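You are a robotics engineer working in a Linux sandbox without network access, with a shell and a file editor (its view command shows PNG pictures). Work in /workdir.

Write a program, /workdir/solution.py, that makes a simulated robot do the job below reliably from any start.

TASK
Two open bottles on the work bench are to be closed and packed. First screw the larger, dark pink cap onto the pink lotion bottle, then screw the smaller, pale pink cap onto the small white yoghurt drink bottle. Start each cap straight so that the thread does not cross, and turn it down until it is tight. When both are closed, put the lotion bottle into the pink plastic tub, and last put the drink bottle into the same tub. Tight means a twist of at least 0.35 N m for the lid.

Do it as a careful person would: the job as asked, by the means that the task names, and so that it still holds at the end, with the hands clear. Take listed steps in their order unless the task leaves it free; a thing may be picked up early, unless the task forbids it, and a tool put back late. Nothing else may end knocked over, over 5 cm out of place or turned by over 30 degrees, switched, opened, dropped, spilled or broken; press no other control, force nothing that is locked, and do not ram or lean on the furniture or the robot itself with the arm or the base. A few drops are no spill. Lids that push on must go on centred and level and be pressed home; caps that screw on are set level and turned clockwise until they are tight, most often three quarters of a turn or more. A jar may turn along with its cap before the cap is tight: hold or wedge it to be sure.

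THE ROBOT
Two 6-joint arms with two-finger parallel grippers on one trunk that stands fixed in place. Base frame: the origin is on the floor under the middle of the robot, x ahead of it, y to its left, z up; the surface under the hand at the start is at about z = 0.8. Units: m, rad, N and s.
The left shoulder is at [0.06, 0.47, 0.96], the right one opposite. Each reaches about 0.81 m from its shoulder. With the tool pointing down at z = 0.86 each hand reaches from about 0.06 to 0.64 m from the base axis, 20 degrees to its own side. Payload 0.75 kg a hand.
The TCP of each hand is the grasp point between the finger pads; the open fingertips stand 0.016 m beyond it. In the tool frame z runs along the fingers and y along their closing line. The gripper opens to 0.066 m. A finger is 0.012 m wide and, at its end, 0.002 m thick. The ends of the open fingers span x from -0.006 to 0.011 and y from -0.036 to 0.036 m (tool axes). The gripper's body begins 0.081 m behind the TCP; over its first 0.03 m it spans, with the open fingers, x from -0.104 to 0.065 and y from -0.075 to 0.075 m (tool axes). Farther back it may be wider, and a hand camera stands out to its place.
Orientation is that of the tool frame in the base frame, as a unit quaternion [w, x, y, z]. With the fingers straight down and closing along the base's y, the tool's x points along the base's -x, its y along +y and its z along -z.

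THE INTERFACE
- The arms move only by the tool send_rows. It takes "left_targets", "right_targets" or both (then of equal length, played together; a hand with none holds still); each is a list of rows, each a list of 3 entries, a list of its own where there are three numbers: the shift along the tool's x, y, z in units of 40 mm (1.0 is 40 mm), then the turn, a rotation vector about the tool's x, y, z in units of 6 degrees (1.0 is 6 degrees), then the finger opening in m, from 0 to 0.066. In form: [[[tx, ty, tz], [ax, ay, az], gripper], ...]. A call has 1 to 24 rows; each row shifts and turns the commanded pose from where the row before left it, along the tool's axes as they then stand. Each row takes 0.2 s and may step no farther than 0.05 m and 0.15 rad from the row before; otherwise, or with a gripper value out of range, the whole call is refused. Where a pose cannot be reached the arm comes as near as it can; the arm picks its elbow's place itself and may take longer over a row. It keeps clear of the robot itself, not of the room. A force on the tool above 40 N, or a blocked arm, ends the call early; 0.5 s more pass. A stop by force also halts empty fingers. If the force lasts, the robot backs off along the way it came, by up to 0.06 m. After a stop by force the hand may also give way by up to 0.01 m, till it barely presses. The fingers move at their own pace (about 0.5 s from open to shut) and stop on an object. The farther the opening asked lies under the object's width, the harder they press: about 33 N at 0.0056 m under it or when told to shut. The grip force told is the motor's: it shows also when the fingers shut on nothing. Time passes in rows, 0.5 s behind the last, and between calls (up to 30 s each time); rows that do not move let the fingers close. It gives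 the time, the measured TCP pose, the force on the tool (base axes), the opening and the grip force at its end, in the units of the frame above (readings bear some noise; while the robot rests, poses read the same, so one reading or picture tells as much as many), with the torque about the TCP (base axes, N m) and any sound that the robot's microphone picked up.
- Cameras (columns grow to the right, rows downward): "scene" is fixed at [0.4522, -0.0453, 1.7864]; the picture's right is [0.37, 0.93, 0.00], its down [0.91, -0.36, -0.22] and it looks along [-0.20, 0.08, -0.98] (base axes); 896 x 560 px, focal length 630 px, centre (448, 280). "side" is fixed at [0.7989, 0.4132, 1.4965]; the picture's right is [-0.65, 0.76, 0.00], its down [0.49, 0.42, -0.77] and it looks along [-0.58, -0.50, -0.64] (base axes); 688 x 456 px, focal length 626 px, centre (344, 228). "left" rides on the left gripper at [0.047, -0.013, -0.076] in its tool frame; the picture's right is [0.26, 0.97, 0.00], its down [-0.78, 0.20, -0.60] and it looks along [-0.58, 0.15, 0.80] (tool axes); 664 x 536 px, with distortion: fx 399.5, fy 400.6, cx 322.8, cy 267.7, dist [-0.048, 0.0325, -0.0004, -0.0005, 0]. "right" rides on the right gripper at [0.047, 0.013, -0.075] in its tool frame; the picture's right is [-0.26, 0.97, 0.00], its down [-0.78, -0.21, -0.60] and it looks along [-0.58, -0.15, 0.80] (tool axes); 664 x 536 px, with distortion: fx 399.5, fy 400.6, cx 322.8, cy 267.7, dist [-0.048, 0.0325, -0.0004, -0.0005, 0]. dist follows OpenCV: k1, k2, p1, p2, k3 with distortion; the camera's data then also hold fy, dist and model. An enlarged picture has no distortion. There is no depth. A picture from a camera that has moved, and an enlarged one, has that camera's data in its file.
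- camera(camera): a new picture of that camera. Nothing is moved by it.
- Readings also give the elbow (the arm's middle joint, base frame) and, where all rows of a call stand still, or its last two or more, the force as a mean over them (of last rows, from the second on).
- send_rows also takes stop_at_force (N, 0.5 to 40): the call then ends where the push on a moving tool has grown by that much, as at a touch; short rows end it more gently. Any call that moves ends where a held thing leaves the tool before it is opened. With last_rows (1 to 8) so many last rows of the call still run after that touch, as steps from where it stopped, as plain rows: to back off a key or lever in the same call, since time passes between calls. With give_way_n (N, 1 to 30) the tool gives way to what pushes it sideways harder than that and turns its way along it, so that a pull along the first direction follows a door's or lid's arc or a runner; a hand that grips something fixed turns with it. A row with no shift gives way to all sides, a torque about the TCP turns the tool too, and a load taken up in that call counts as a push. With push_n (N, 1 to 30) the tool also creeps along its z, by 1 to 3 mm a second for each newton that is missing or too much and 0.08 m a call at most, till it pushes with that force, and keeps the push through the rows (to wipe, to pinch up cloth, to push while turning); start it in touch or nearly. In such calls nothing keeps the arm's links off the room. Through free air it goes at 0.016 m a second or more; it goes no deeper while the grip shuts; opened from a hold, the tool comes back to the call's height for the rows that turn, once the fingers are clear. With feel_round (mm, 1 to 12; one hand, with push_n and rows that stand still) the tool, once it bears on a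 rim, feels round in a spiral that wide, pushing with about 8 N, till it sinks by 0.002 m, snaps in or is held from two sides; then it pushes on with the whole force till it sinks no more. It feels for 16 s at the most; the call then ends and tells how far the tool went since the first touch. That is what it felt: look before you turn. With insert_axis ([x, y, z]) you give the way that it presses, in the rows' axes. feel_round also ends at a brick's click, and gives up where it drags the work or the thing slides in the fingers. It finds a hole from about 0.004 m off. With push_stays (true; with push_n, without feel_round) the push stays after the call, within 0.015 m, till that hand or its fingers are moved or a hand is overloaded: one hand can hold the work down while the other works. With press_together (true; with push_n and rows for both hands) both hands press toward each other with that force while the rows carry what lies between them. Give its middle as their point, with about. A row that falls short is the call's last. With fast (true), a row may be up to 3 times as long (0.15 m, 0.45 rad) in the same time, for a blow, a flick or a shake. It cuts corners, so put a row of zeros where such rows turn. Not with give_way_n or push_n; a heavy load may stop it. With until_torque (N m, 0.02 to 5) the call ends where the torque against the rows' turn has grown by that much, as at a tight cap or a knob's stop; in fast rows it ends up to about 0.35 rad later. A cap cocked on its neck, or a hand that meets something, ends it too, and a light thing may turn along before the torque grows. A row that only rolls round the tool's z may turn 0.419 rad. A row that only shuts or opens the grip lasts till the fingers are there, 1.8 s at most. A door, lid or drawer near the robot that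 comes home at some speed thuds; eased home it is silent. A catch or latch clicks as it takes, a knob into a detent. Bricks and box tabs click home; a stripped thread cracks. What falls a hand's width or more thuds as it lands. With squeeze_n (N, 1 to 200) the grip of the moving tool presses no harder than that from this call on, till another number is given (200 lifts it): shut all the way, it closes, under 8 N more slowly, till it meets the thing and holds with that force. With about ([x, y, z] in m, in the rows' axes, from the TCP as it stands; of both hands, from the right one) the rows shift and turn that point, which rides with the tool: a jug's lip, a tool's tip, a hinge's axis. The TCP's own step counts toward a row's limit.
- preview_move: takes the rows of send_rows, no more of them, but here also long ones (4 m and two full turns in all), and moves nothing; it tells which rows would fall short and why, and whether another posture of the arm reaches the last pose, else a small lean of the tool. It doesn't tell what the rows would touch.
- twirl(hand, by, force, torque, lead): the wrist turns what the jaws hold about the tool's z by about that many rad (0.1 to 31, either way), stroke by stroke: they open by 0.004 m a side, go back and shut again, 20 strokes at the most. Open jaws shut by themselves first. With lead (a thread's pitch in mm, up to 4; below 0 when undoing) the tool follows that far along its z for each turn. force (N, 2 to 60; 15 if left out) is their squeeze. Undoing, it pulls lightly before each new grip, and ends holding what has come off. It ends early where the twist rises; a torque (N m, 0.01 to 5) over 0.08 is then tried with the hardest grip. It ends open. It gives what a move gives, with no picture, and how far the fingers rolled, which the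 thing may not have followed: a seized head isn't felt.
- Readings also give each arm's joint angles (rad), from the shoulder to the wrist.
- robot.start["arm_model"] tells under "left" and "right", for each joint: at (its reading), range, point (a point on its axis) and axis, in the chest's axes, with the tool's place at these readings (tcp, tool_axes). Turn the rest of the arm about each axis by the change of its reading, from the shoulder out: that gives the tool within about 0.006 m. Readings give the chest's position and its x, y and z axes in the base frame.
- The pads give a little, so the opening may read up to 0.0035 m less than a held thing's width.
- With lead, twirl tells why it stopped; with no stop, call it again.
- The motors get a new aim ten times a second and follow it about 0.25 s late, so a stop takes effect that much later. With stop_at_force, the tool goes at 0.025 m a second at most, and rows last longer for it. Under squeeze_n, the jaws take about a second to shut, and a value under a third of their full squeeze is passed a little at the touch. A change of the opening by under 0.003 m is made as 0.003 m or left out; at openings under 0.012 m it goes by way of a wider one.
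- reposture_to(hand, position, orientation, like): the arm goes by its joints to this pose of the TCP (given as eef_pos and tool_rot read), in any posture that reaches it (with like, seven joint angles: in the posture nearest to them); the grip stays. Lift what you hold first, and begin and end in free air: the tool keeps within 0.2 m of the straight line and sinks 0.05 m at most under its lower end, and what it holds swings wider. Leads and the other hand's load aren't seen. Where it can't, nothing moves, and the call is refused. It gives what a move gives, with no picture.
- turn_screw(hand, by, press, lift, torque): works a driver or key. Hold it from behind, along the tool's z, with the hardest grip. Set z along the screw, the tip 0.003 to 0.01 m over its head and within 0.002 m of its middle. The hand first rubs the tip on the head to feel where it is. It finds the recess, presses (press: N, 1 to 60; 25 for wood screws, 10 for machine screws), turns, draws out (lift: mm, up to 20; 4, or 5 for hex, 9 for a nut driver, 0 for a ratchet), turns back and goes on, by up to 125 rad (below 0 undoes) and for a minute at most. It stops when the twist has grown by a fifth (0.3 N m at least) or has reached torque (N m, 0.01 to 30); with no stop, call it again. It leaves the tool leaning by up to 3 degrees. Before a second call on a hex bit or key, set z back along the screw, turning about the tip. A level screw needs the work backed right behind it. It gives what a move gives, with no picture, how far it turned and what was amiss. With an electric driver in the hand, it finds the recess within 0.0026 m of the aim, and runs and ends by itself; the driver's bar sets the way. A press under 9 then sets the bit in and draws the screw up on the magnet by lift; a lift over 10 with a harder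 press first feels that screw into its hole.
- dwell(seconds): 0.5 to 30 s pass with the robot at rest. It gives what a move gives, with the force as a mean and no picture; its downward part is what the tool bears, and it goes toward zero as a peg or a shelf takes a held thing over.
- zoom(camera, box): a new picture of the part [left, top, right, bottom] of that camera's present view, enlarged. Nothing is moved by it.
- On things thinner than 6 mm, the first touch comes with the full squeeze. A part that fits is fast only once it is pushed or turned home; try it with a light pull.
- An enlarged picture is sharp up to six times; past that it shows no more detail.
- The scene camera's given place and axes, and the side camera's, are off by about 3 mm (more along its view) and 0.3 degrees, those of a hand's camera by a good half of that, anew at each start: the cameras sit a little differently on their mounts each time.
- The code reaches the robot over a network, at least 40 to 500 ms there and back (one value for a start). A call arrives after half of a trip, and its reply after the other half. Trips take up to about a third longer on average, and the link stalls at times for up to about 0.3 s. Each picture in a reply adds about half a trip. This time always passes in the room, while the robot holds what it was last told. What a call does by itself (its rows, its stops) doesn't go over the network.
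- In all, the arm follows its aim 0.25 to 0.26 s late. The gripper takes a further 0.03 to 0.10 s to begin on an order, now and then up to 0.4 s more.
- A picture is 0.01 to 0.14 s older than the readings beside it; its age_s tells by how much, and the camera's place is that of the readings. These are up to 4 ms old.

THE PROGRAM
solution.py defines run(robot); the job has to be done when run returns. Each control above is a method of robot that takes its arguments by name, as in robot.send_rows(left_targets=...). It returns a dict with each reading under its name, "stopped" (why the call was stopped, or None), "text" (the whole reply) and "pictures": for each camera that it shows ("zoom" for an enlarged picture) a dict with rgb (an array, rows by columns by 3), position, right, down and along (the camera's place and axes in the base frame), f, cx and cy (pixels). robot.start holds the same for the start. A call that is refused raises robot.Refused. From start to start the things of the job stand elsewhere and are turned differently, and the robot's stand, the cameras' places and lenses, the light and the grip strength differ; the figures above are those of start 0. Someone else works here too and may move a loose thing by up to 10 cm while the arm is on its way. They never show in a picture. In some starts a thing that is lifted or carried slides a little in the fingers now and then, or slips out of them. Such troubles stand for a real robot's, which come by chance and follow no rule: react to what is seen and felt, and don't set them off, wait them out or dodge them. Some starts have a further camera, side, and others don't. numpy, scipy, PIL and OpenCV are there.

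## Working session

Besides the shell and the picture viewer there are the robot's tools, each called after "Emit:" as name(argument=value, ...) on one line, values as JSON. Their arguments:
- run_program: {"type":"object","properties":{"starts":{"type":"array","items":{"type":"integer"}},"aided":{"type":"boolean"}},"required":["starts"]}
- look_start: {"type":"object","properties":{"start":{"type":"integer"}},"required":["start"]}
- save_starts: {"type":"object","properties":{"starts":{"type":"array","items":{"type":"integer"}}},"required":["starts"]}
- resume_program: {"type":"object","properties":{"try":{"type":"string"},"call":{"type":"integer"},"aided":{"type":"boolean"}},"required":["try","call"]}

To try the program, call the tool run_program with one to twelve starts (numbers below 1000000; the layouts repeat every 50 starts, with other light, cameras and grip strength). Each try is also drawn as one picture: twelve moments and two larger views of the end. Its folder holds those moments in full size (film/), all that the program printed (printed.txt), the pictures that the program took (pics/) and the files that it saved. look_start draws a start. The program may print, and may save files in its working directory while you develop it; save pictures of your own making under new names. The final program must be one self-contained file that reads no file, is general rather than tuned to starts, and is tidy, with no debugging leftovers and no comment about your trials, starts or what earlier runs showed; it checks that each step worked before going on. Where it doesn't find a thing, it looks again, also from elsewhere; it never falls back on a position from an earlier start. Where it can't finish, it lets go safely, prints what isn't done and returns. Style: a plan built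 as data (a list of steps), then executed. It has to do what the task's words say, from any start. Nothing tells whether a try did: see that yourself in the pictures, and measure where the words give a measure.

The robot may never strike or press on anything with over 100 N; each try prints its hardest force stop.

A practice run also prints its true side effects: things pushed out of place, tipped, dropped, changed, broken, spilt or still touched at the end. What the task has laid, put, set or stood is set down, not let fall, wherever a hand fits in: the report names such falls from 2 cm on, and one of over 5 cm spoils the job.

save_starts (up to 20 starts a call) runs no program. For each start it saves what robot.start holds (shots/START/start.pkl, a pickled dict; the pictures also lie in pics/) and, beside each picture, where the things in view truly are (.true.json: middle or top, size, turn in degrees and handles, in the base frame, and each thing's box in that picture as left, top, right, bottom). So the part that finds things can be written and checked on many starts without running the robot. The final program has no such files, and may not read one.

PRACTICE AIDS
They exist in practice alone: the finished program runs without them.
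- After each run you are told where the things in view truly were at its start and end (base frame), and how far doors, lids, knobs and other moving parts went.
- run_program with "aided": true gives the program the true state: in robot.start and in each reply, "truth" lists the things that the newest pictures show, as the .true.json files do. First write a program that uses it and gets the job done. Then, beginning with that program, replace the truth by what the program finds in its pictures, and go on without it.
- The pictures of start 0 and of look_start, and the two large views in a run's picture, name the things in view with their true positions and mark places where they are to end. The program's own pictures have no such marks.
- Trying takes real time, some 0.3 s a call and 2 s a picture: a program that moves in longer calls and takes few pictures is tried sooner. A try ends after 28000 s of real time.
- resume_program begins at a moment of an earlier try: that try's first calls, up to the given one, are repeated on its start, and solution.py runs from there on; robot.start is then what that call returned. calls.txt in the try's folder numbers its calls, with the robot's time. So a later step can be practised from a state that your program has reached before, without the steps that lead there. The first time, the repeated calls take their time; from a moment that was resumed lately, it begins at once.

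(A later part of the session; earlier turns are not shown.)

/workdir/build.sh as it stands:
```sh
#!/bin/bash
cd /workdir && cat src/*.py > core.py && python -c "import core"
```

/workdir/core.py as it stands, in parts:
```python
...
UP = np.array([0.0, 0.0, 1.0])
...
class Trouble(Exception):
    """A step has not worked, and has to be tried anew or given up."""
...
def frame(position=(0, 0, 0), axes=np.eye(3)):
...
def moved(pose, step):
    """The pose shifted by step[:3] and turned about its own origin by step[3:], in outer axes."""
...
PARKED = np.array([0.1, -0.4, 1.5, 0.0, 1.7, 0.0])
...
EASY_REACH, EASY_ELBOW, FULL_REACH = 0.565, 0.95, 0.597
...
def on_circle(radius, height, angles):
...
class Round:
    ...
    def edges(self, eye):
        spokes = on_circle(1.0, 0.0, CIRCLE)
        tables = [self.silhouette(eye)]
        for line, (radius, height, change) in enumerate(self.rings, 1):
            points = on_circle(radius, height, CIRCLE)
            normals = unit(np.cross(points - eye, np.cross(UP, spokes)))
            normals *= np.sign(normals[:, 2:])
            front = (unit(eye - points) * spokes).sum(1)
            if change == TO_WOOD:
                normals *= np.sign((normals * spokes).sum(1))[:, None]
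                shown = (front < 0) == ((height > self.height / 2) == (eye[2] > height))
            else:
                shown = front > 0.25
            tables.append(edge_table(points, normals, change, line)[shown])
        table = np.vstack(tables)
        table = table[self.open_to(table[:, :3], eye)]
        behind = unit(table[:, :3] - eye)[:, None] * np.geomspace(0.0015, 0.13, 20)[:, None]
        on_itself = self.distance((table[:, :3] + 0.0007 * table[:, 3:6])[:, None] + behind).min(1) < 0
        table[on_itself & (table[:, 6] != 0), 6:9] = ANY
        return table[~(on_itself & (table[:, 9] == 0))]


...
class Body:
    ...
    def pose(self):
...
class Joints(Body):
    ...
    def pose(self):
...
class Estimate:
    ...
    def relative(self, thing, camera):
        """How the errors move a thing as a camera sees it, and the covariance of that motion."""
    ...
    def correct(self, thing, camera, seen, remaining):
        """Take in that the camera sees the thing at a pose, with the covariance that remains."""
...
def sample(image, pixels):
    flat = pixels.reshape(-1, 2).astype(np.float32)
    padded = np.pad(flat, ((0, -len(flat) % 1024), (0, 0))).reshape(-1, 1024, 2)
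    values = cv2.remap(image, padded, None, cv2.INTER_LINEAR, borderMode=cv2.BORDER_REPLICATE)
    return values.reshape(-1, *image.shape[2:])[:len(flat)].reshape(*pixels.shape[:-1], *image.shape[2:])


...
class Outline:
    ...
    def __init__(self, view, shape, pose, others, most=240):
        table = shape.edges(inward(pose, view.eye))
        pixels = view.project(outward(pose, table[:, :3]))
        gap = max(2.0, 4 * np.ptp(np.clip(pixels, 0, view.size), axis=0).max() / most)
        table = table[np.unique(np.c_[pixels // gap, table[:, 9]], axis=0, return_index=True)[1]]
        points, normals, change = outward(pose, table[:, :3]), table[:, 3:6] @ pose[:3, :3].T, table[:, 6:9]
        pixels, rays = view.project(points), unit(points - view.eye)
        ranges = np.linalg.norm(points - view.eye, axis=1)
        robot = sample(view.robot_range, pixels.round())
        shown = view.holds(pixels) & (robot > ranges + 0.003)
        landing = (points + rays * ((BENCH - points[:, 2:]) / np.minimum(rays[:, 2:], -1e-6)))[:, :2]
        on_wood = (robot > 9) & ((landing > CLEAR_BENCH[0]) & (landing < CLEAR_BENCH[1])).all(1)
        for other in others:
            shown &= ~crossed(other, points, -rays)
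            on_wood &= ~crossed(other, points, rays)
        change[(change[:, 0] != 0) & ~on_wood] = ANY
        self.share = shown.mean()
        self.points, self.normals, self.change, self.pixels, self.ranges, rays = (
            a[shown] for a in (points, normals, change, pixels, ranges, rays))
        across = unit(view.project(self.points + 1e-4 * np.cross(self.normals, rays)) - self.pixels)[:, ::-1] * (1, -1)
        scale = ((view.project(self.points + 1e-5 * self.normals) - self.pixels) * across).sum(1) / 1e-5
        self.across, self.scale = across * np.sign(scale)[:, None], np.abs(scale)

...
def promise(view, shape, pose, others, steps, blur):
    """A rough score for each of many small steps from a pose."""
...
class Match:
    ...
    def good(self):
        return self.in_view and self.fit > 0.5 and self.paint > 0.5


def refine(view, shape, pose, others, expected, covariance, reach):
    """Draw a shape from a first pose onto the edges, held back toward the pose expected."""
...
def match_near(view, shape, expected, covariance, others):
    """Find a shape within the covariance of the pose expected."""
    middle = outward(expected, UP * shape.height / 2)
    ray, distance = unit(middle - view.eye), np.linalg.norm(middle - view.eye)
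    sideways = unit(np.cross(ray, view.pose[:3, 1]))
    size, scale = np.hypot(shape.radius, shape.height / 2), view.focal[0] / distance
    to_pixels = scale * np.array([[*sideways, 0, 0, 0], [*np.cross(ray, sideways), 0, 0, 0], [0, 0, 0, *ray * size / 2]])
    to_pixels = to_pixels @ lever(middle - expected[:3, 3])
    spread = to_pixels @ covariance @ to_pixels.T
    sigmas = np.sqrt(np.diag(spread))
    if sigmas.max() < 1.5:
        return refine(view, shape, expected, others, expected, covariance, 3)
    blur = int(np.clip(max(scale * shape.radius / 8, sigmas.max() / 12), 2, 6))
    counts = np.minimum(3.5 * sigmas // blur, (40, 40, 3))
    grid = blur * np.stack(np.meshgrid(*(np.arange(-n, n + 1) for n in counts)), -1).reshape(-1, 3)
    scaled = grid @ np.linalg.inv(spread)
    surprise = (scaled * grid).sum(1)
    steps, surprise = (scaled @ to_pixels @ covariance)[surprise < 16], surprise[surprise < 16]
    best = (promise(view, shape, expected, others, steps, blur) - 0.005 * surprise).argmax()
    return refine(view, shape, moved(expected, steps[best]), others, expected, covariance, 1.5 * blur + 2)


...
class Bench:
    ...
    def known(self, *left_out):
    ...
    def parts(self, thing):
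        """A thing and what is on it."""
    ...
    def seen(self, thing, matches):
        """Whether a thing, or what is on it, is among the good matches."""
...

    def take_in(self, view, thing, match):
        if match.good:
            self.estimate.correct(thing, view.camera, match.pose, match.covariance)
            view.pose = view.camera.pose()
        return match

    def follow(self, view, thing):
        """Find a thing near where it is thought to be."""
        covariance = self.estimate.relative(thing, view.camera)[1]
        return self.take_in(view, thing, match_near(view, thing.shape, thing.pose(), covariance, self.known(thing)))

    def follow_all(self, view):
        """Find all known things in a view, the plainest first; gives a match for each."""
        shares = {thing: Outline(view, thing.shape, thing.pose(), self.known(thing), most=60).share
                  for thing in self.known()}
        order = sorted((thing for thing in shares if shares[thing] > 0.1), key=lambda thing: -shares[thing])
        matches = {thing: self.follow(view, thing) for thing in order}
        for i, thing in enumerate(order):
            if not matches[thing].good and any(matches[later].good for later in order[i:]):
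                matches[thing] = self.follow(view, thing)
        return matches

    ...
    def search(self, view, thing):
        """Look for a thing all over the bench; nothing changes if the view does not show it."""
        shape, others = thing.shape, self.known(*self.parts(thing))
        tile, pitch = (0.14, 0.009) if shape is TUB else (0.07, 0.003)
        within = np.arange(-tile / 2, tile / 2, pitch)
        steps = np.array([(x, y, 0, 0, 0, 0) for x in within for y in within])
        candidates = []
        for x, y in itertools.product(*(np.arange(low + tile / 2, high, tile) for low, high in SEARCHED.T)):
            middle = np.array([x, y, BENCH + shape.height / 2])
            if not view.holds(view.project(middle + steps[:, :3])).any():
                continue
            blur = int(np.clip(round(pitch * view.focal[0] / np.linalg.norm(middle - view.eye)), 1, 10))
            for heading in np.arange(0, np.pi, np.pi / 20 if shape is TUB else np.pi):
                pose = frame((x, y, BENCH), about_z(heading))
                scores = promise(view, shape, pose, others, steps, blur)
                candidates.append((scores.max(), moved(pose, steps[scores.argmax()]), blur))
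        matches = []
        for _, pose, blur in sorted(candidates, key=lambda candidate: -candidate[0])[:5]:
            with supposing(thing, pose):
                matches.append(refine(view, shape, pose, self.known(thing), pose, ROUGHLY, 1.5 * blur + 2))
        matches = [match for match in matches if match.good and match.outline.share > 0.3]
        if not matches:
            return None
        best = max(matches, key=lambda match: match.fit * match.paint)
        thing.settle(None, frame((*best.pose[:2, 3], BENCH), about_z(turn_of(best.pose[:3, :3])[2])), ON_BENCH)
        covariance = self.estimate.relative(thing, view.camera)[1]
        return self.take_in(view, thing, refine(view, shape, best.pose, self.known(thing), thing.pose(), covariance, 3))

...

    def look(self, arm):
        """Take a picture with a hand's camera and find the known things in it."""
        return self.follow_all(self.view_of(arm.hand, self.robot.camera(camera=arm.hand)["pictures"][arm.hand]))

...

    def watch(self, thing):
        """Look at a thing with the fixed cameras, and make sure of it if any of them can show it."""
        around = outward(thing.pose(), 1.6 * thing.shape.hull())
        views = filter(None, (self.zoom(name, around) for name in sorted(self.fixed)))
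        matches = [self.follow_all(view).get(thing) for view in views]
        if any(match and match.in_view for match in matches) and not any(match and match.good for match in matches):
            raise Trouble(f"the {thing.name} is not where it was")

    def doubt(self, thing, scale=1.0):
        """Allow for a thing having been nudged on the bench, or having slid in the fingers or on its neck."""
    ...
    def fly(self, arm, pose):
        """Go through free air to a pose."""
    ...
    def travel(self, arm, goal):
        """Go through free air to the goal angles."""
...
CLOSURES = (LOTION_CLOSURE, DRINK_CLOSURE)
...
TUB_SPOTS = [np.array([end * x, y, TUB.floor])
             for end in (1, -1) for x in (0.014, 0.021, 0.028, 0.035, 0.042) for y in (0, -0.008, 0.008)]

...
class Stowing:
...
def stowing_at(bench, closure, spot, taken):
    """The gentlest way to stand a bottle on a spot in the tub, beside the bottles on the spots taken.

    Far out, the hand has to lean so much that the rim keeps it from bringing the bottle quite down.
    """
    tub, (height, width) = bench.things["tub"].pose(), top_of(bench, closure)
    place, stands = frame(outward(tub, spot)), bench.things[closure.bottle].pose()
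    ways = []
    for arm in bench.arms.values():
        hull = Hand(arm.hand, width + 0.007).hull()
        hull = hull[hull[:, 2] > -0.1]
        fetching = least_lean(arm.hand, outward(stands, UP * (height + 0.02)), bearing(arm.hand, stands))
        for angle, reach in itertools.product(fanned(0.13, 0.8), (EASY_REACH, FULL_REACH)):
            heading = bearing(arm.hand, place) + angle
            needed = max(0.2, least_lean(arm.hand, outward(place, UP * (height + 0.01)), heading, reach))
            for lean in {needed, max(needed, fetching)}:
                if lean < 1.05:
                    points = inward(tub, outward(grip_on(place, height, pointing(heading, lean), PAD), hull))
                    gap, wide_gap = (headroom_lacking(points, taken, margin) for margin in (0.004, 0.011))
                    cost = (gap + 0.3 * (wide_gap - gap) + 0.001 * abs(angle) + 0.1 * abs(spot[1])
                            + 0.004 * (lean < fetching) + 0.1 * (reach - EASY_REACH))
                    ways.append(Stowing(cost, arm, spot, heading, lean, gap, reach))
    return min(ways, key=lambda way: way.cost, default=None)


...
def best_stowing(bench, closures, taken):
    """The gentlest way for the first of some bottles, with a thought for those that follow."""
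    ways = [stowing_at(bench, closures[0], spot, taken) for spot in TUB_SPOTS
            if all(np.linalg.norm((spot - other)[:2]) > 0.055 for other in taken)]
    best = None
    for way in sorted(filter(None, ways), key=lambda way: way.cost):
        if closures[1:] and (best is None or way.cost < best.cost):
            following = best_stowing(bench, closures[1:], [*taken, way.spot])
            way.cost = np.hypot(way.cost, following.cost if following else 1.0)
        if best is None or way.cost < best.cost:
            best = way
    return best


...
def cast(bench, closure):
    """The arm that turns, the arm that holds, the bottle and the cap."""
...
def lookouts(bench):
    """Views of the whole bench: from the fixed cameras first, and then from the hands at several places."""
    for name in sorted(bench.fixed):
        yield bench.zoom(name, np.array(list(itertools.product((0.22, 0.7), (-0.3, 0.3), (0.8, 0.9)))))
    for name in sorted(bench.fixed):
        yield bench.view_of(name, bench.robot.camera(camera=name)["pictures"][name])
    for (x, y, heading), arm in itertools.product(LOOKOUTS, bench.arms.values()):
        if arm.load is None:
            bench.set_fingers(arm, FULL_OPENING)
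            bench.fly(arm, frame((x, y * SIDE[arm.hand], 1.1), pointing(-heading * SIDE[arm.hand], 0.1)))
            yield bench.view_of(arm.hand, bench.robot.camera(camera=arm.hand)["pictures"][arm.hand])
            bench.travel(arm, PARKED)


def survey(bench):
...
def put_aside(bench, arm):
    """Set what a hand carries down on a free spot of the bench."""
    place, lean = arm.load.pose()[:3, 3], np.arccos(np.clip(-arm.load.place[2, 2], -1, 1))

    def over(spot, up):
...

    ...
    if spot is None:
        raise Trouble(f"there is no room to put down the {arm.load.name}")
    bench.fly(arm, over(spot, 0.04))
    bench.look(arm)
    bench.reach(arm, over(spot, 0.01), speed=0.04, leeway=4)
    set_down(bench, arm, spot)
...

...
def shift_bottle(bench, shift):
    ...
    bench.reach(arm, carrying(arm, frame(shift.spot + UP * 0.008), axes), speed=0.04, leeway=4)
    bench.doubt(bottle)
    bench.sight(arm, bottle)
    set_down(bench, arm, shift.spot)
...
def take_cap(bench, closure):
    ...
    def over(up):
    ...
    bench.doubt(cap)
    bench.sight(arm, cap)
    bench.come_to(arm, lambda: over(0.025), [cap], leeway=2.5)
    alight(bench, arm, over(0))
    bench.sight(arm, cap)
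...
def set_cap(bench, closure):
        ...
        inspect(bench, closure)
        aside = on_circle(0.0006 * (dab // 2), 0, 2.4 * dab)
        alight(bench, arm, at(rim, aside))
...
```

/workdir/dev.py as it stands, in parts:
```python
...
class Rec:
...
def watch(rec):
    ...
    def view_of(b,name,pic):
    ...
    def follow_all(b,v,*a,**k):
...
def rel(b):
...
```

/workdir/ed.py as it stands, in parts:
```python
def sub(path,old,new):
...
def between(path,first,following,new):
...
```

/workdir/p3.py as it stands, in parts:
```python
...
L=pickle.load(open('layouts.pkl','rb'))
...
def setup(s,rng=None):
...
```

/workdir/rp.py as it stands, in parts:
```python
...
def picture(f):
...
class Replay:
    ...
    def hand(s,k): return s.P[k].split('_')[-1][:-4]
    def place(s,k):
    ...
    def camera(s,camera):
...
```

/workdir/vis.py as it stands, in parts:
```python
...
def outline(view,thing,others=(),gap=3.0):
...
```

View /workdir/v/m.png

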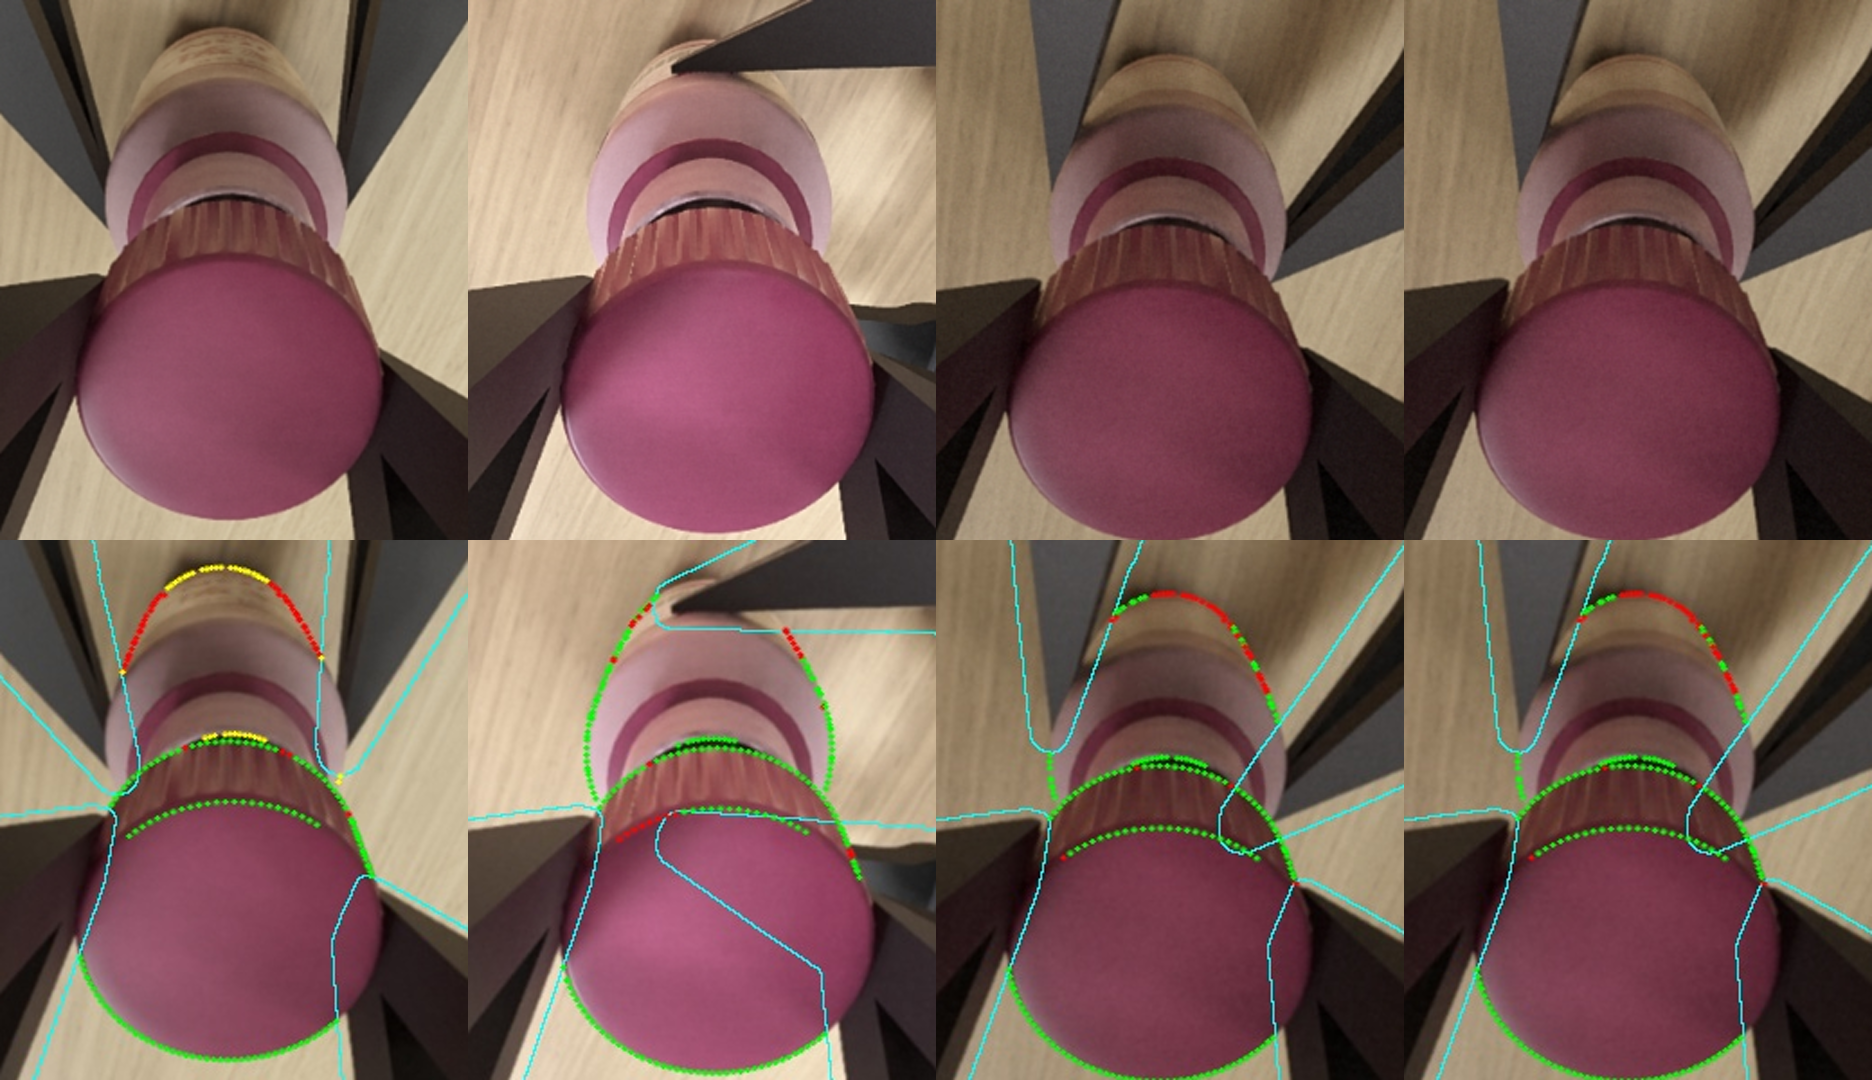

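```bash
cd /workdir; cp -r src old/src_041; python3 - <<'E'
from ed import *
sub(20,'''            else:
                shown = front > 0.25
''','''            else:
                shown = front > (0.25 if radius > 0.8 * self.radius else 0.08)
''')
sub(40,'''    flat = pixels.reshape(-1, 2).astype(np.float32)
    padded = np.pad(flat, ((0, -len(flat) % 1024), (0, 0))).reshape(-1, 1024, 2)''','''    flat = pixels.reshape(-1, 2).astype(np.float32)
    padded = np.pad(flat, ((0, 1024 - len(flat) % 1024), (0, 0))).reshape(-1, 1024, 2)''')
sub(40,'''        gap = max(2.0, 4 * np.ptp(np.clip(pixels, 0, view.size), axis=0).max() / most)
''','''        gap = max(2.0, 4 * np.ptp(np.clip(pixels, 0, view.size), axis=0).max() / most) if len(table) else 1.0
''')
sub(40,"        self.share = shown.mean()\n","        self.share = shown.sum() / max(len(shown), 1)\n")
sub(40,'''        return self.in_view and self.fit > 0.5 and self.paint > 0.5
''','''        return self.in_view and self.fit > 0.5 and self.paint > (0.5 if self.fit < 0.7 else 0.15)
''')
sub(60,"if match.good and match.outline.share > 0.3]","if match.good and match.paint > 0.5 and match.outline.share > 0.3]")
between(40,"    if sigmas.max() < 1.5:",None,'''    unmoved = refine(view, shape, expected, others, expected, covariance, 3)
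    if sigmas.max() < 1.5:
        return unmoved
    blur = int(np.clip(max(scale * shape.radius / 8, sigmas.max() / 12), 2, 6))
    counts = np.minimum(3.5 * sigmas // blur, (40, 40, 3))
    grid = blur * np.stack(np.meshgrid(*(np.arange(-n, n + 1) for n in counts)), -1).reshape(-1, 3)
    scaled = grid @ np.linalg.inv(spread)
    surprise = (scaled * grid).sum(1)
    steps, surprise = (scaled @ to_pixels @ covariance)[surprise < 16], surprise[surprise < 16]
    best = (promise(view, shape, expected, others, steps, blur) - 0.005 * surprise).argmax()
    shifted = refine(view, shape, moved(expected, steps[best]), others, expected, covariance, 1.5 * blur + 2)
    return max(shifted, unmoved, key=lambda match: match.fit * match.in_view)


''')
E
./build.sh
cat > r1.py <<'E'
from rp import *
import dev
def go(run,n,last,order):
    R=Replay(run,n); b=R.b; c=core.CLOSURES[0] if b.things['large cap'] not in b.tight else core.CLOSURES[1]
    arm,holder,bottle,cap=cast(b,c); print('##',run,order); first=True
    while R.queue and R.queue[0]<last:
        k=R.queue[0]; R.place(k); R.place(k+1)
        if first: b.doubt(cap,2); first=False
        for body in(arm.tool,holder.tool,bottle,cap): b.doubt(body)
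        va,vh=[b.view_of(a.hand,R.camera(a.hand)['pictures'][a.hand]) for a in(arm,holder)]
        seq={'old':[(va,cap),(va,bottle),(vh,bottle),(vh,cap)],'own':[(vh,bottle),(va,cap),(va,bottle),(vh,cap)]}[order]
        M=[b.follow(v,t) for v,t in seq]
        print(k,' '.join(f'{m.fit:.2f}' for m in M),rel(b),'|',R.true.get(k+1))
if __name__=='__main__':
  for order in sys.argv[1].split(','):
    go('041_start5',70,185,order); go('041_start6',223,330,order)
E
time python3 r1.py old,own
```

```text
## 041_start5 old
74 0.97 0.71 0.79 0.73  est [ 1.1  0.1 41.9] t1.6 bt0.3 | [ 1.  0. 41.] ct0 bt0 bz800
80 0.97 0.70 0.79 0.65  est [ 0.8 -0.8 21.2] t0.4 bt0.2 | [ 1. -2. 20.] ct1 bt0 bz800
91 0.99 0.71 0.79 0.67  est [ 1.1 -0.  19. ] t1.2 bt0.4 | [ 1.  0. 18.] ct2 bt0 bz800
102 0.98 0.71 0.79 0.52  est [-0.9 -2.1 20.2] t0.5 bt0.5 | [-1. -2. 20.] ct1 bt0 bz800
113 0.97 0.72 0.80 0.65  est [ 0.1 -0.3 20.3] t0.8 bt0.4 | [ 0.  0. 19.] ct1 bt0 bz800
123 0.98 0.74 0.79 0.62  est [ 0.6  1.1 15.1] t0.8 bt0.3 | [ 1.  1. 14.] ct1 bt0 bz800
133 0.97 0.75 0.80 0.62  est [-0.8  0.6 17.2] t1.0 bt0.3 | [-1.  0. 16.] ct2 bt0 bz800
144 1.00 0.71 0.79 0.56  est [ 0.7 -1.1 18.8] t0.9 bt0.2 | [ 1. -1. 18.] ct1 bt0 bz800
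154 0.94 0.69 0.78 0.59  est [ 1.5  0.1 16.1] t0.4 bt0.2 | [ 2.  0. 15.] ct1 bt0 bz800
165 0.99 0.72 0.79 0.64  est [ 0.4 -1.1 18.3] t1.0 bt0.2 | [ 1. -1. 17.] ct2 bt0 bz800
177 0.97 0.71 0.79 0.55  est [ 0.1 -0.  16.6] t0.8 bt0.3 | [ 0.  0. 16.] ct2 bt0 bz800
## 041_start6 old
227 0.84 0.79 0.84 0.81  est [-4.4 -2.6 38.4] t0.8 bt0.3 | [-4. -2. 38.] ct0 bt0 bz800
232 0.83 0.90 0.89 0.80  est [ 0.1  0.3 18.3] t0.5 bt0.3 | [ 1.  0. 18.] ct1 bt0 bz800
243 0.80 0.88 0.90 0.79  est [ 0.8  0.  19.2] t0.8 bt0.3 | [ 0.  0. 19.] ct1 bt0 bz800
254 0.83 0.88 0.90 0.80  est [ 0.   0.6 16.6] t1.5 bt0.9 | [ 0.  0. 17.] ct0 bt1 bz800
265 0.84 0.93 0.85 0.84  est [ 0.7  1.9 20.9] t2.5 bt0.7 | [ 1.  2. 20.] ct1 bt0 bz800
277 0.80 0.94 0.87 0.83  est [ 0.2  2.  20. ] t2.2 bt0.6 | [ 0.  2. 20.] ct1 bt0 bz800
287 0.79 0.88 0.91 0.82  est [ 0.1 -0.5 19.4] t0.8 bt0.4 | [ 0.  0. 19.] ct1 bt0 bz800
297 0.81 0.93 0.90 0.80  est [-2.9  3.8 16.7] t2.8 bt0.3 | [-3.  4. 16.] ct2 bt0 bz800
308 0.78 0.93 0.85 0.81  est [-1.8  4.7 23.4] t3.2 bt0.3 | [-2.  5. 23.] ct2 bt0 bz800
318 0.80 0.90 0.88 0.82  est [-3.   4.2 18.2] t3.9 bt0.4 | [-3.  5. 17.] ct2 bt0 bz800
329 0.80 0.93 0.86 0.83  est [-3.5  5.7 22.3] t4.0 bt0.3 | [-4.  6. 22.] ct2 bt0 bz800
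## 041_start5 own
74 0.79 0.97 0.71 0.75  est [ 0.8  0.3 41.7] t1.7 bt0.4 | [ 1.  0. 41.] ct0 bt0 bz800
80 0.80 0.98 0.71 0.63  est [ 0.7 -0.6 20.7] t0.3 bt0.3 | [ 1. -2. 20.] ct1 bt0 bz800
91 0.81 0.99 0.70 0.67  est [ 1.2  0.1 18.7] t1.2 bt0.5 | [ 1.  0. 18.] ct2 bt0 bz800
102 0.80 0.98 0.71 0.55  est [-0.8 -2.  19.9] t0.5 bt0.6 | [-1. -2. 20.] ct1 bt0 bz800
113 0.80 0.98 0.72 0.62  est [ 0.  -0.1 19.5] t0.8 bt0.5 | [ 0.  0. 19.] ct1 bt0 bz800
123 0.79 0.98 0.73 0.66  est [ 0.5  1.3 14.5] t0.7 bt0.3 | [ 1.  1. 14.] ct1 bt0 bz800
133 0.81 0.97 0.76 0.62  est [-0.9  0.7 16.7] t1.0 bt0.3 | [-1.  0. 16.] ct2 bt0 bz800
144 0.80 1.00 0.70 0.57  est [ 0.7 -1.  18.3] t0.8 bt0.2 | [ 1. -1. 18.] ct1 bt0 bz800
154 0.79 0.94 0.68 0.67  est [ 1.4  0.2 15.6] t0.3 bt0.2 | [ 2.  0. 15.] ct1 bt0 bz800
165 0.79 0.99 0.72 0.60  est [ 0.3 -1.  17.8] t0.9 bt0.2 | [ 1. -1. 17.] ct2 bt0 bz800
177 0.81 0.96 0.72 0.65  est [ 0.1  0.1 16.1] t0.8 bt0.3 | [ 0.  0. 16.] ct2 bt0 bz800
## 041_start6 own
227 0.84 0.84 0.85 0.79  est [-4.9 -3.3 37.6] t0.6 bt0.4 | [-4. -2. 38.] ct0 bt0 bz800
232 0.90 0.83 0.92 0.80  est [ 0.1  0.3 18.5] t0.3 bt0.4 | [ 1.  0. 18.] ct1 bt0 bz800
243 0.90 0.84 0.87 0.79  est [ 0.7 -0.1 19.2] t0.5 bt0.4 | [ 0.  0. 19.] ct1 bt0 bz800
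254 0.89 0.84 0.85 0.79  est [ 0.1  0.7 16.7] t1.5 bt1.0 | [ 0.  0. 17.] ct0 bt1 bz800
265 0.86 0.83 0.94 0.82  est [ 0.5  1.8 21.1] t2.4 bt0.8 | [ 1.  2. 20.] ct1 bt0 bz800
277 0.86 0.82 0.95 0.85  est [ 0.2  2.  20. ] t2.1 bt0.7 | [ 0.  2. 20.] ct1 bt0 bz800
287 0.92 0.80 0.89 0.82  est [-0.  -0.6 19.4] t0.8 bt0.5 | [ 0.  0. 19.] ct1 bt0 bz800
297 0.90 0.79 0.93 0.80  est [-3.   3.7 16.6] t2.7 bt0.4 | [-3.  4. 16.] ct2 bt0 bz800
308 0.85 0.79 0.95 0.82  est [-2.   4.7 23.4] t3.1 bt0.3 | [-2.  5. 23.] ct2 bt0 bz800
318 0.89 0.79 0.90 0.83  est [-3.   4.1 18. ] t3.8 bt0.4 | [-3.  5. 17.] ct2 bt0 bz800
329 0.86 0.80 0.94 0.84  est [-3.6  5.6 22.5] t3.9 bt0.4 | [-4.  6. 22.] ct2 bt0 bz800
real	0m17.071s
user	0m16.932s
sys	0m0.218s
```

```bash
cd /workdir; python3 - <<'E'
from ed import *
between(60,'    def take_in(self, view, thing, match):','    def follow_all(self, view):','''    def take_in(self, view, thing, match):
        if match.good:
            self.estimate.correct(thing, view.camera, match.pose, match.covariance)
            view.pose = view.camera.pose()
        return match

    def follow(self, view, thing):
        """Find a thing near where it is thought to be."""
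        view.pose, covariance = view.camera.pose(), self.estimate.relative(thing, view.camera)[1]
        return self.take_in(view, thing, match_near(view, thing.shape, thing.pose(), covariance, self.known(thing)))

''')
between(70,'    def look(self, arm):','    def watch(self, thing):','''    def picture(self, name):
        return self.view_of(name, self.robot.camera(camera=name)["pictures"][name])

    def sight(self, arm, *needed, view=None):
        """Find the known things with a hand's camera, and make sure of those that are needed."""
        view = view or self.picture(arm.hand)
        matches = self.follow_all(view)
        for thing in needed:
            if not self.seen(thing, matches):
                self.doubt(thing, 4)
                self.doubt(arm.tool, 4)
                if not [part for part in self.parts(thing) if self.follow(view, part).good]:
                    raise Trouble(f"the {thing.name} is not where it was")

''')
sub(90,'''        yield bench.view_of(name, bench.robot.camera(camera=name)["pictures"][name])''','''        yield bench.picture(name)''')
sub(90,'''            yield bench.view_of(arm.hand, bench.robot.camera(camera=arm.hand)["pictures"][arm.hand])''','''            yield bench.picture(arm.hand)''')
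sub(90,'''    bench.fly(arm, over(spot, 0.04))
    bench.look(arm)''','''    bench.fly(arm, over(spot, 0.04))
    bench.sight(arm)''')
sub(90,'''        bench.doubt(bottle)
        bench.look(arm)''','''        bench.doubt(bottle)
        bench.sight(arm)''')
sub(90,'''    bench.sight(arm, cap)
    bench.sight(holder, bottle)
''','''    from_below = bench.picture(holder.hand)
    bench.follow(from_below, bottle)
    bench.sight(arm, cap)
    bench.sight(holder, bottle, view=from_below)
''')
sub(90,"aside = on_circle(0.0006 * (dab // 2), 0, 2.4 * dab)","aside = on_circle(0.0004 * (dab // 2), 0, 2.4 * dab)")
sub(90,'''    bench.travel(arm, PARKED)
    bench.watch(tub)''','''    bench.travel(arm, PARKED)
    bench.doubt(tub, 3)
    bench.watch(tub)''')
sub(80,"for x in (0.014, 0.021, 0.028, 0.035, 0.042)","for x in (0.014, 0.021, 0.028, 0.035, 0.042, 0.048)")
sub(80,'''    ways = []
    for arm in bench.arms.values():
        hull''','''    crowding = max(abs(spot[0]) - 0.04, 0) + sum(max(0.062 - np.linalg.norm((spot - other)[:2]), 0) for other in taken)
    ways = []
    for arm in bench.arms.values():
        hull''')
sub(80,"+ 0.004 * (lean < fetching) + 0.1 * (reach - EASY_REACH))","+ 0.004 * (lean < fetching) + 0.1 * (reach - EASY_REACH) + 0.7 * crowding)")
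sub(80,"[:2]) > 0.055 for other in taken)]","[:2]) > 0.046 for other in taken)]")
E
./build.sh; cat p4.py; python3 r1.py own | cut -c1-100 | head -8
```

```text
from p3 import *
import core
def gaps(s,R,pull=0):
    setup(s); core.FULL_REACH=R
    for c in CLOSURES: b.things[c.cap].parent,b.things[c.cap].place=b.things[c.bottle],frame(UP*c.home)
    tub=b.things['tub']
    if pull:
        h=min(SIDE,key=lambda h:np.linalg.norm((shoulder_of(h)-tub.place[:3,3])[:2])); d=unit((shoulder_of(h)-tub.place[:3,3])*(1,1,0)); tub.place=moved(tub.place,d*pull)
    taken=[];out=[]
    for i,c in enumerate(CLOSURES):
        w=best_stowing(b,CLOSURES[i:],taken)
        if not w: out.append('none'); break
        taken.append(w.spot); out.append(f'{w.arm.hand[0]}{np.degrees(w.lean):.0f}/{w.gap*1e3:.0f}')
    return ','.join(out).ljust(14)
for s in range(int(sys.argv[1]),50,2):
    t=L[s]['tub']; d=min(np.linalg.norm((shoulder_of(h)-t[:3,3])[:2]) for h in SIDE)
    print(f'{s:2d} {t[0,3]:.3f} {t[1,3]:6.3f} y{(np.degrees(np.arctan2(t[1,0],t[0,0]))+90)%180-90:4.0f} d{d:.3f}',*[gaps(s,R,p) for R,p in ((0.597,0),(0.575,0),(0.56,0),(0.56,0.04))],flush=True)
## 041_start5 own
74 0.79 0.97 0.71 0.75  est [ 0.9  0.2 41.8] t1.7 bt0.3 | [ 1.  0. 41.] ct0 bt0 bz800
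80 0.80 0.98 0.71 0.65  est [ 0.7 -0.7 20.9] t0.4 bt0.2 | [ 1. -2. 20.] ct1 bt0 bz800
91 0.80 0.99 0.70 0.69  est [ 1.1  0.1 18.9] t1.2 bt0.4 | [ 1.  0. 18.] ct2 bt0 bz800
102 0.79 0.98 0.71 0.52  est [-0.9 -2.1 20.1] t0.5 bt0.6 | [-1. -2. 20.] ct1 bt0 bz800
113 0.80 0.98 0.73 0.65  est [ 0.1 -0.2 20. ] t0.8 bt0.5 | [ 0.  0. 19.] ct1 bt0 bz800
123 0.79 0.98 0.72 0.63  est [ 0.5  1.2 14.8] t0.8 bt0.3 | [ 1.  1. 14.] ct1 bt0 bz800
133 0.80 0.97 0.75 0.62  est [-0.9  0.6 17. ] t1.0 bt0.3 | [-1.  0. 16.] ct2 bt0 bz800
```

```bash
cd /workdir; cat > p5.py <<'E'
from p3 import *
import core,time
def gaps(s):
    setup(s)
    for c in CLOSURES: b.things[c.cap].parent,b.things[c.cap].place=b.things[c.bottle],frame(UP*c.home)
    taken=[];out=[]
    for i,c in enumerate(CLOSURES):
        w=best_stowing(b,CLOSURES[i:],taken)
        if not w: out.append('none'); break
        taken.append(w.spot); out.append(f'{w.arm.hand[0]} {w.spot[0]*1e3:3.0f},{w.spot[1]*1e3:2.0f} l{np.degrees(w.lean):.0f} g{w.gap*1e3:2.0f} {"F" if w.reach>0.58 else "e"}')
    return ' | '.join(out)
for s in range(int(sys.argv[1]),50,2):
    t=L[s]['tub']; t0=time.process_time()
    print(f'{s:2d} {t[0,3]:.3f} {t[1,3]:6.3f} y{(np.degrees(np.arctan2(t[1,0],t[0,0]))+90)%180-90:4.0f}',gaps(s),f'{time.process_time()-t0:.0f}s',flush=True)
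E
(python3 p5.py 0 > a.txt &  python3 p5.py 1 > b.txt; wait); paste a.txt b.txt
```

```text
 0 0.534 -0.083 y  -9 r -28,-8 l41 g 0 e | r  35, 0 l20 g 0 e 4s	 1 0.538 -0.164 y  88 r -35, 0 l15 g 0 e | r  28, 0 l11 g 0 e 2s
 2 0.630 -0.002 y  89 r  28, 8 l45 g15 F | l -35, 0 l45 g24 F 6s	 3 0.532 -0.072 y -72 r -35, 8 l28 g 0 e | r  28, 0 l20 g 0 e 4s
 4 0.598 -0.072 y  85 r  28,-8 l37 g 2 F | r -35,-8 l32 g 0 F 4s	 5 0.618 -0.020 y   6 r -35,-8 l52 g22 F | r  28,-8 l36 g11 F 5s
 6 0.583  0.034 y  88 l  28, 8 l41 g 8 F | l -35, 8 l33 g 1 F 7s	 7 0.530 -0.110 y   0 r -35,-8 l31 g 0 e | r  28, 0 l12 g 0 e 4s
 8 0.551 -0.090 y   1 r  35, 8 l35 g 0 e | r -28, 0 l24 g 0 e 6s	 9 0.522 -0.141 y  84 r  35,-8 l27 g 0 e | r -28, 0 l11 g 0 e 3s
10 0.568 -0.062 y -11 r -35,-8 l31 g 0 F | r  28, 0 l22 g 0 F 5s	11 0.601 -0.064 y  20 r  35, 0 l30 g 0 e | r -28, 0 l37 g 0 F 5s
12 0.545 -0.007 y -40 r -35,-8 l31 g 0 F | r  28,-8 l29 g 0 F 8s	13 0.506 -0.122 y  88 r  35,-8 l24 g 0 e | r -28, 0 l11 g 0 e 4s
14 0.552 -0.041 y   7 r -35, 0 l31 g 0 e | r  28, 8 l32 g 0 F 5s	15 0.615 -0.004 y -88 l  35, 0 l39 g16 F | r -28,-8 l43 g17 F 7s
16 0.545 -0.087 y -83 r  28,-8 l35 g 0 e | r -35, 0 l22 g 0 e 3s	17 0.572 -0.059 y  86 r -35, 8 l35 g 0 F | r  28, 0 l23 g 0 F 5s
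18 0.574 -0.008 y -24 r  35, 8 l41 g 6 F | r -28, 8 l33 g 0 F 8s	19 0.611 -0.128 y  19 r  35, 8 l31 g 0 F | r -35, 0 l22 g 0 e 5s
20 0.547 -0.062 y -11 r  35, 8 l32 g 0 F | r -28, 8 l30 g 0 e 5s	21 0.613 -0.028 y   1 r  35, 8 l50 g19 F | r -28, 8 l36 g11 F 6s
22 0.654 -0.054 y  12 r -28,-8 l53 g25 F | r  35, 0 l36 g11 F 4s	23 0.666 -0.094 y  -5 r -35,-8 l52 g23 F | r  28,-8 l37 g11 F 4s
24 0.553 -0.072 y -19 r -35,-8 l26 g 0 F | r  28,-8 l28 g 0 e 7s	25 0.550 -0.056 y -13 r  28, 8 l28 g 0 F | r -35, 0 l17 g 0 F 6s
26 0.548 -0.057 y   3 r -35,-8 l31 g 0 F | r  28, 0 l18 g 0 F 7s	27 0.596 -0.063 y  77 r -28, 0 l29 g 0 F | r  35,-8 l44 g 0 F 4s
28 0.604 -0.079 y -12 r -35,-8 l42 g 7 F | r  28,-8 l30 g 0 F 4s	29 0.591 -0.054 y -22 r  28, 8 l41 g 0 F | r -35, 8 l30 g 0 F 5s
30 0.625  0.029 y   1 l  28,-8 l50 g22 F | l -35, 0 l38 g18 F 7s	31 0.610 -0.026 y  -8 r -35,-8 l49 g18 F | r  28,-8 l37 g11 F 7s
32 0.574 -0.048 y   8 r  28, 8 l35 g 0 F | r -35, 0 l20 g 0 F 6s	33 0.513  0.031 y  88 l  35, 8 l29 g 0 F | l -28, 8 l28 g 0 e 8s
34 0.591 -0.072 y  88 r -28, 8 l35 g 0 F | r  35, 0 l25 g 0 F 5s	35 0.491 -0.118 y  73 r  35,-8 l28 g 0 e | r -28, 0 l11 g 0 e 2s
36 0.546 -0.091 y  15 r -28, 0 l31 g 0 e | r  35, 0 l14 g 0 e 5s	37 0.533 -0.015 y  89 l  35, 0 l33 g 0 F | r -28, 0 l23 g 0 F 6s
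38 0.575 -0.055 y  14 r  35, 0 l28 g 0 e | r -28, 0 l34 g 0 F 5s	39 0.556 -0.172 y  77 r -28, 0 l20 g 0 e | r  35, 0 l11 g 0 e 3s
40 0.566 -0.117 y  64 r  35,-8 l33 g 0 e | r -35, 0 l16 g 0 e 4s	41 0.576 -0.007 y  89 l  28,-8 l39 g 4 F | r -35, 0 l35 g10 F 8s
42 0.617 -0.049 y  -5 r -35,-8 l47 g17 F | r  28,-8 l33 g 8 F 6s	43 0.534 -0.077 y  -9 r  28, 8 l33 g 0 e | r -35, 0 l22 g 0 e 5s
44 0.610 -0.107 y  26 r  28, 0 l32 g 0 F | r -35, 0 l24 g 0 e 4s	45 0.568 -0.031 y  10 r -28, 8 l33 g 0 e | r  35, 0 l42 g 0 F 5s
46 0.561 -0.027 y  -8 r -28,-8 l37 g 2 F | r  35, 0 l26 g 1 F 7s	47 0.598 -0.033 y   7 r -28,-8 l44 g12 F | r  35, 0 l29 g 4 F 5s
48 0.500 -0.048 y  59 l -28, 0 l29 g 0 F | r  35, 0 l11 g 0 e 2s	49 0.552 -0.014 y -21 l -42, 0 l25 g 0 F | r  21, 8 l34 g 0 F 7s
```

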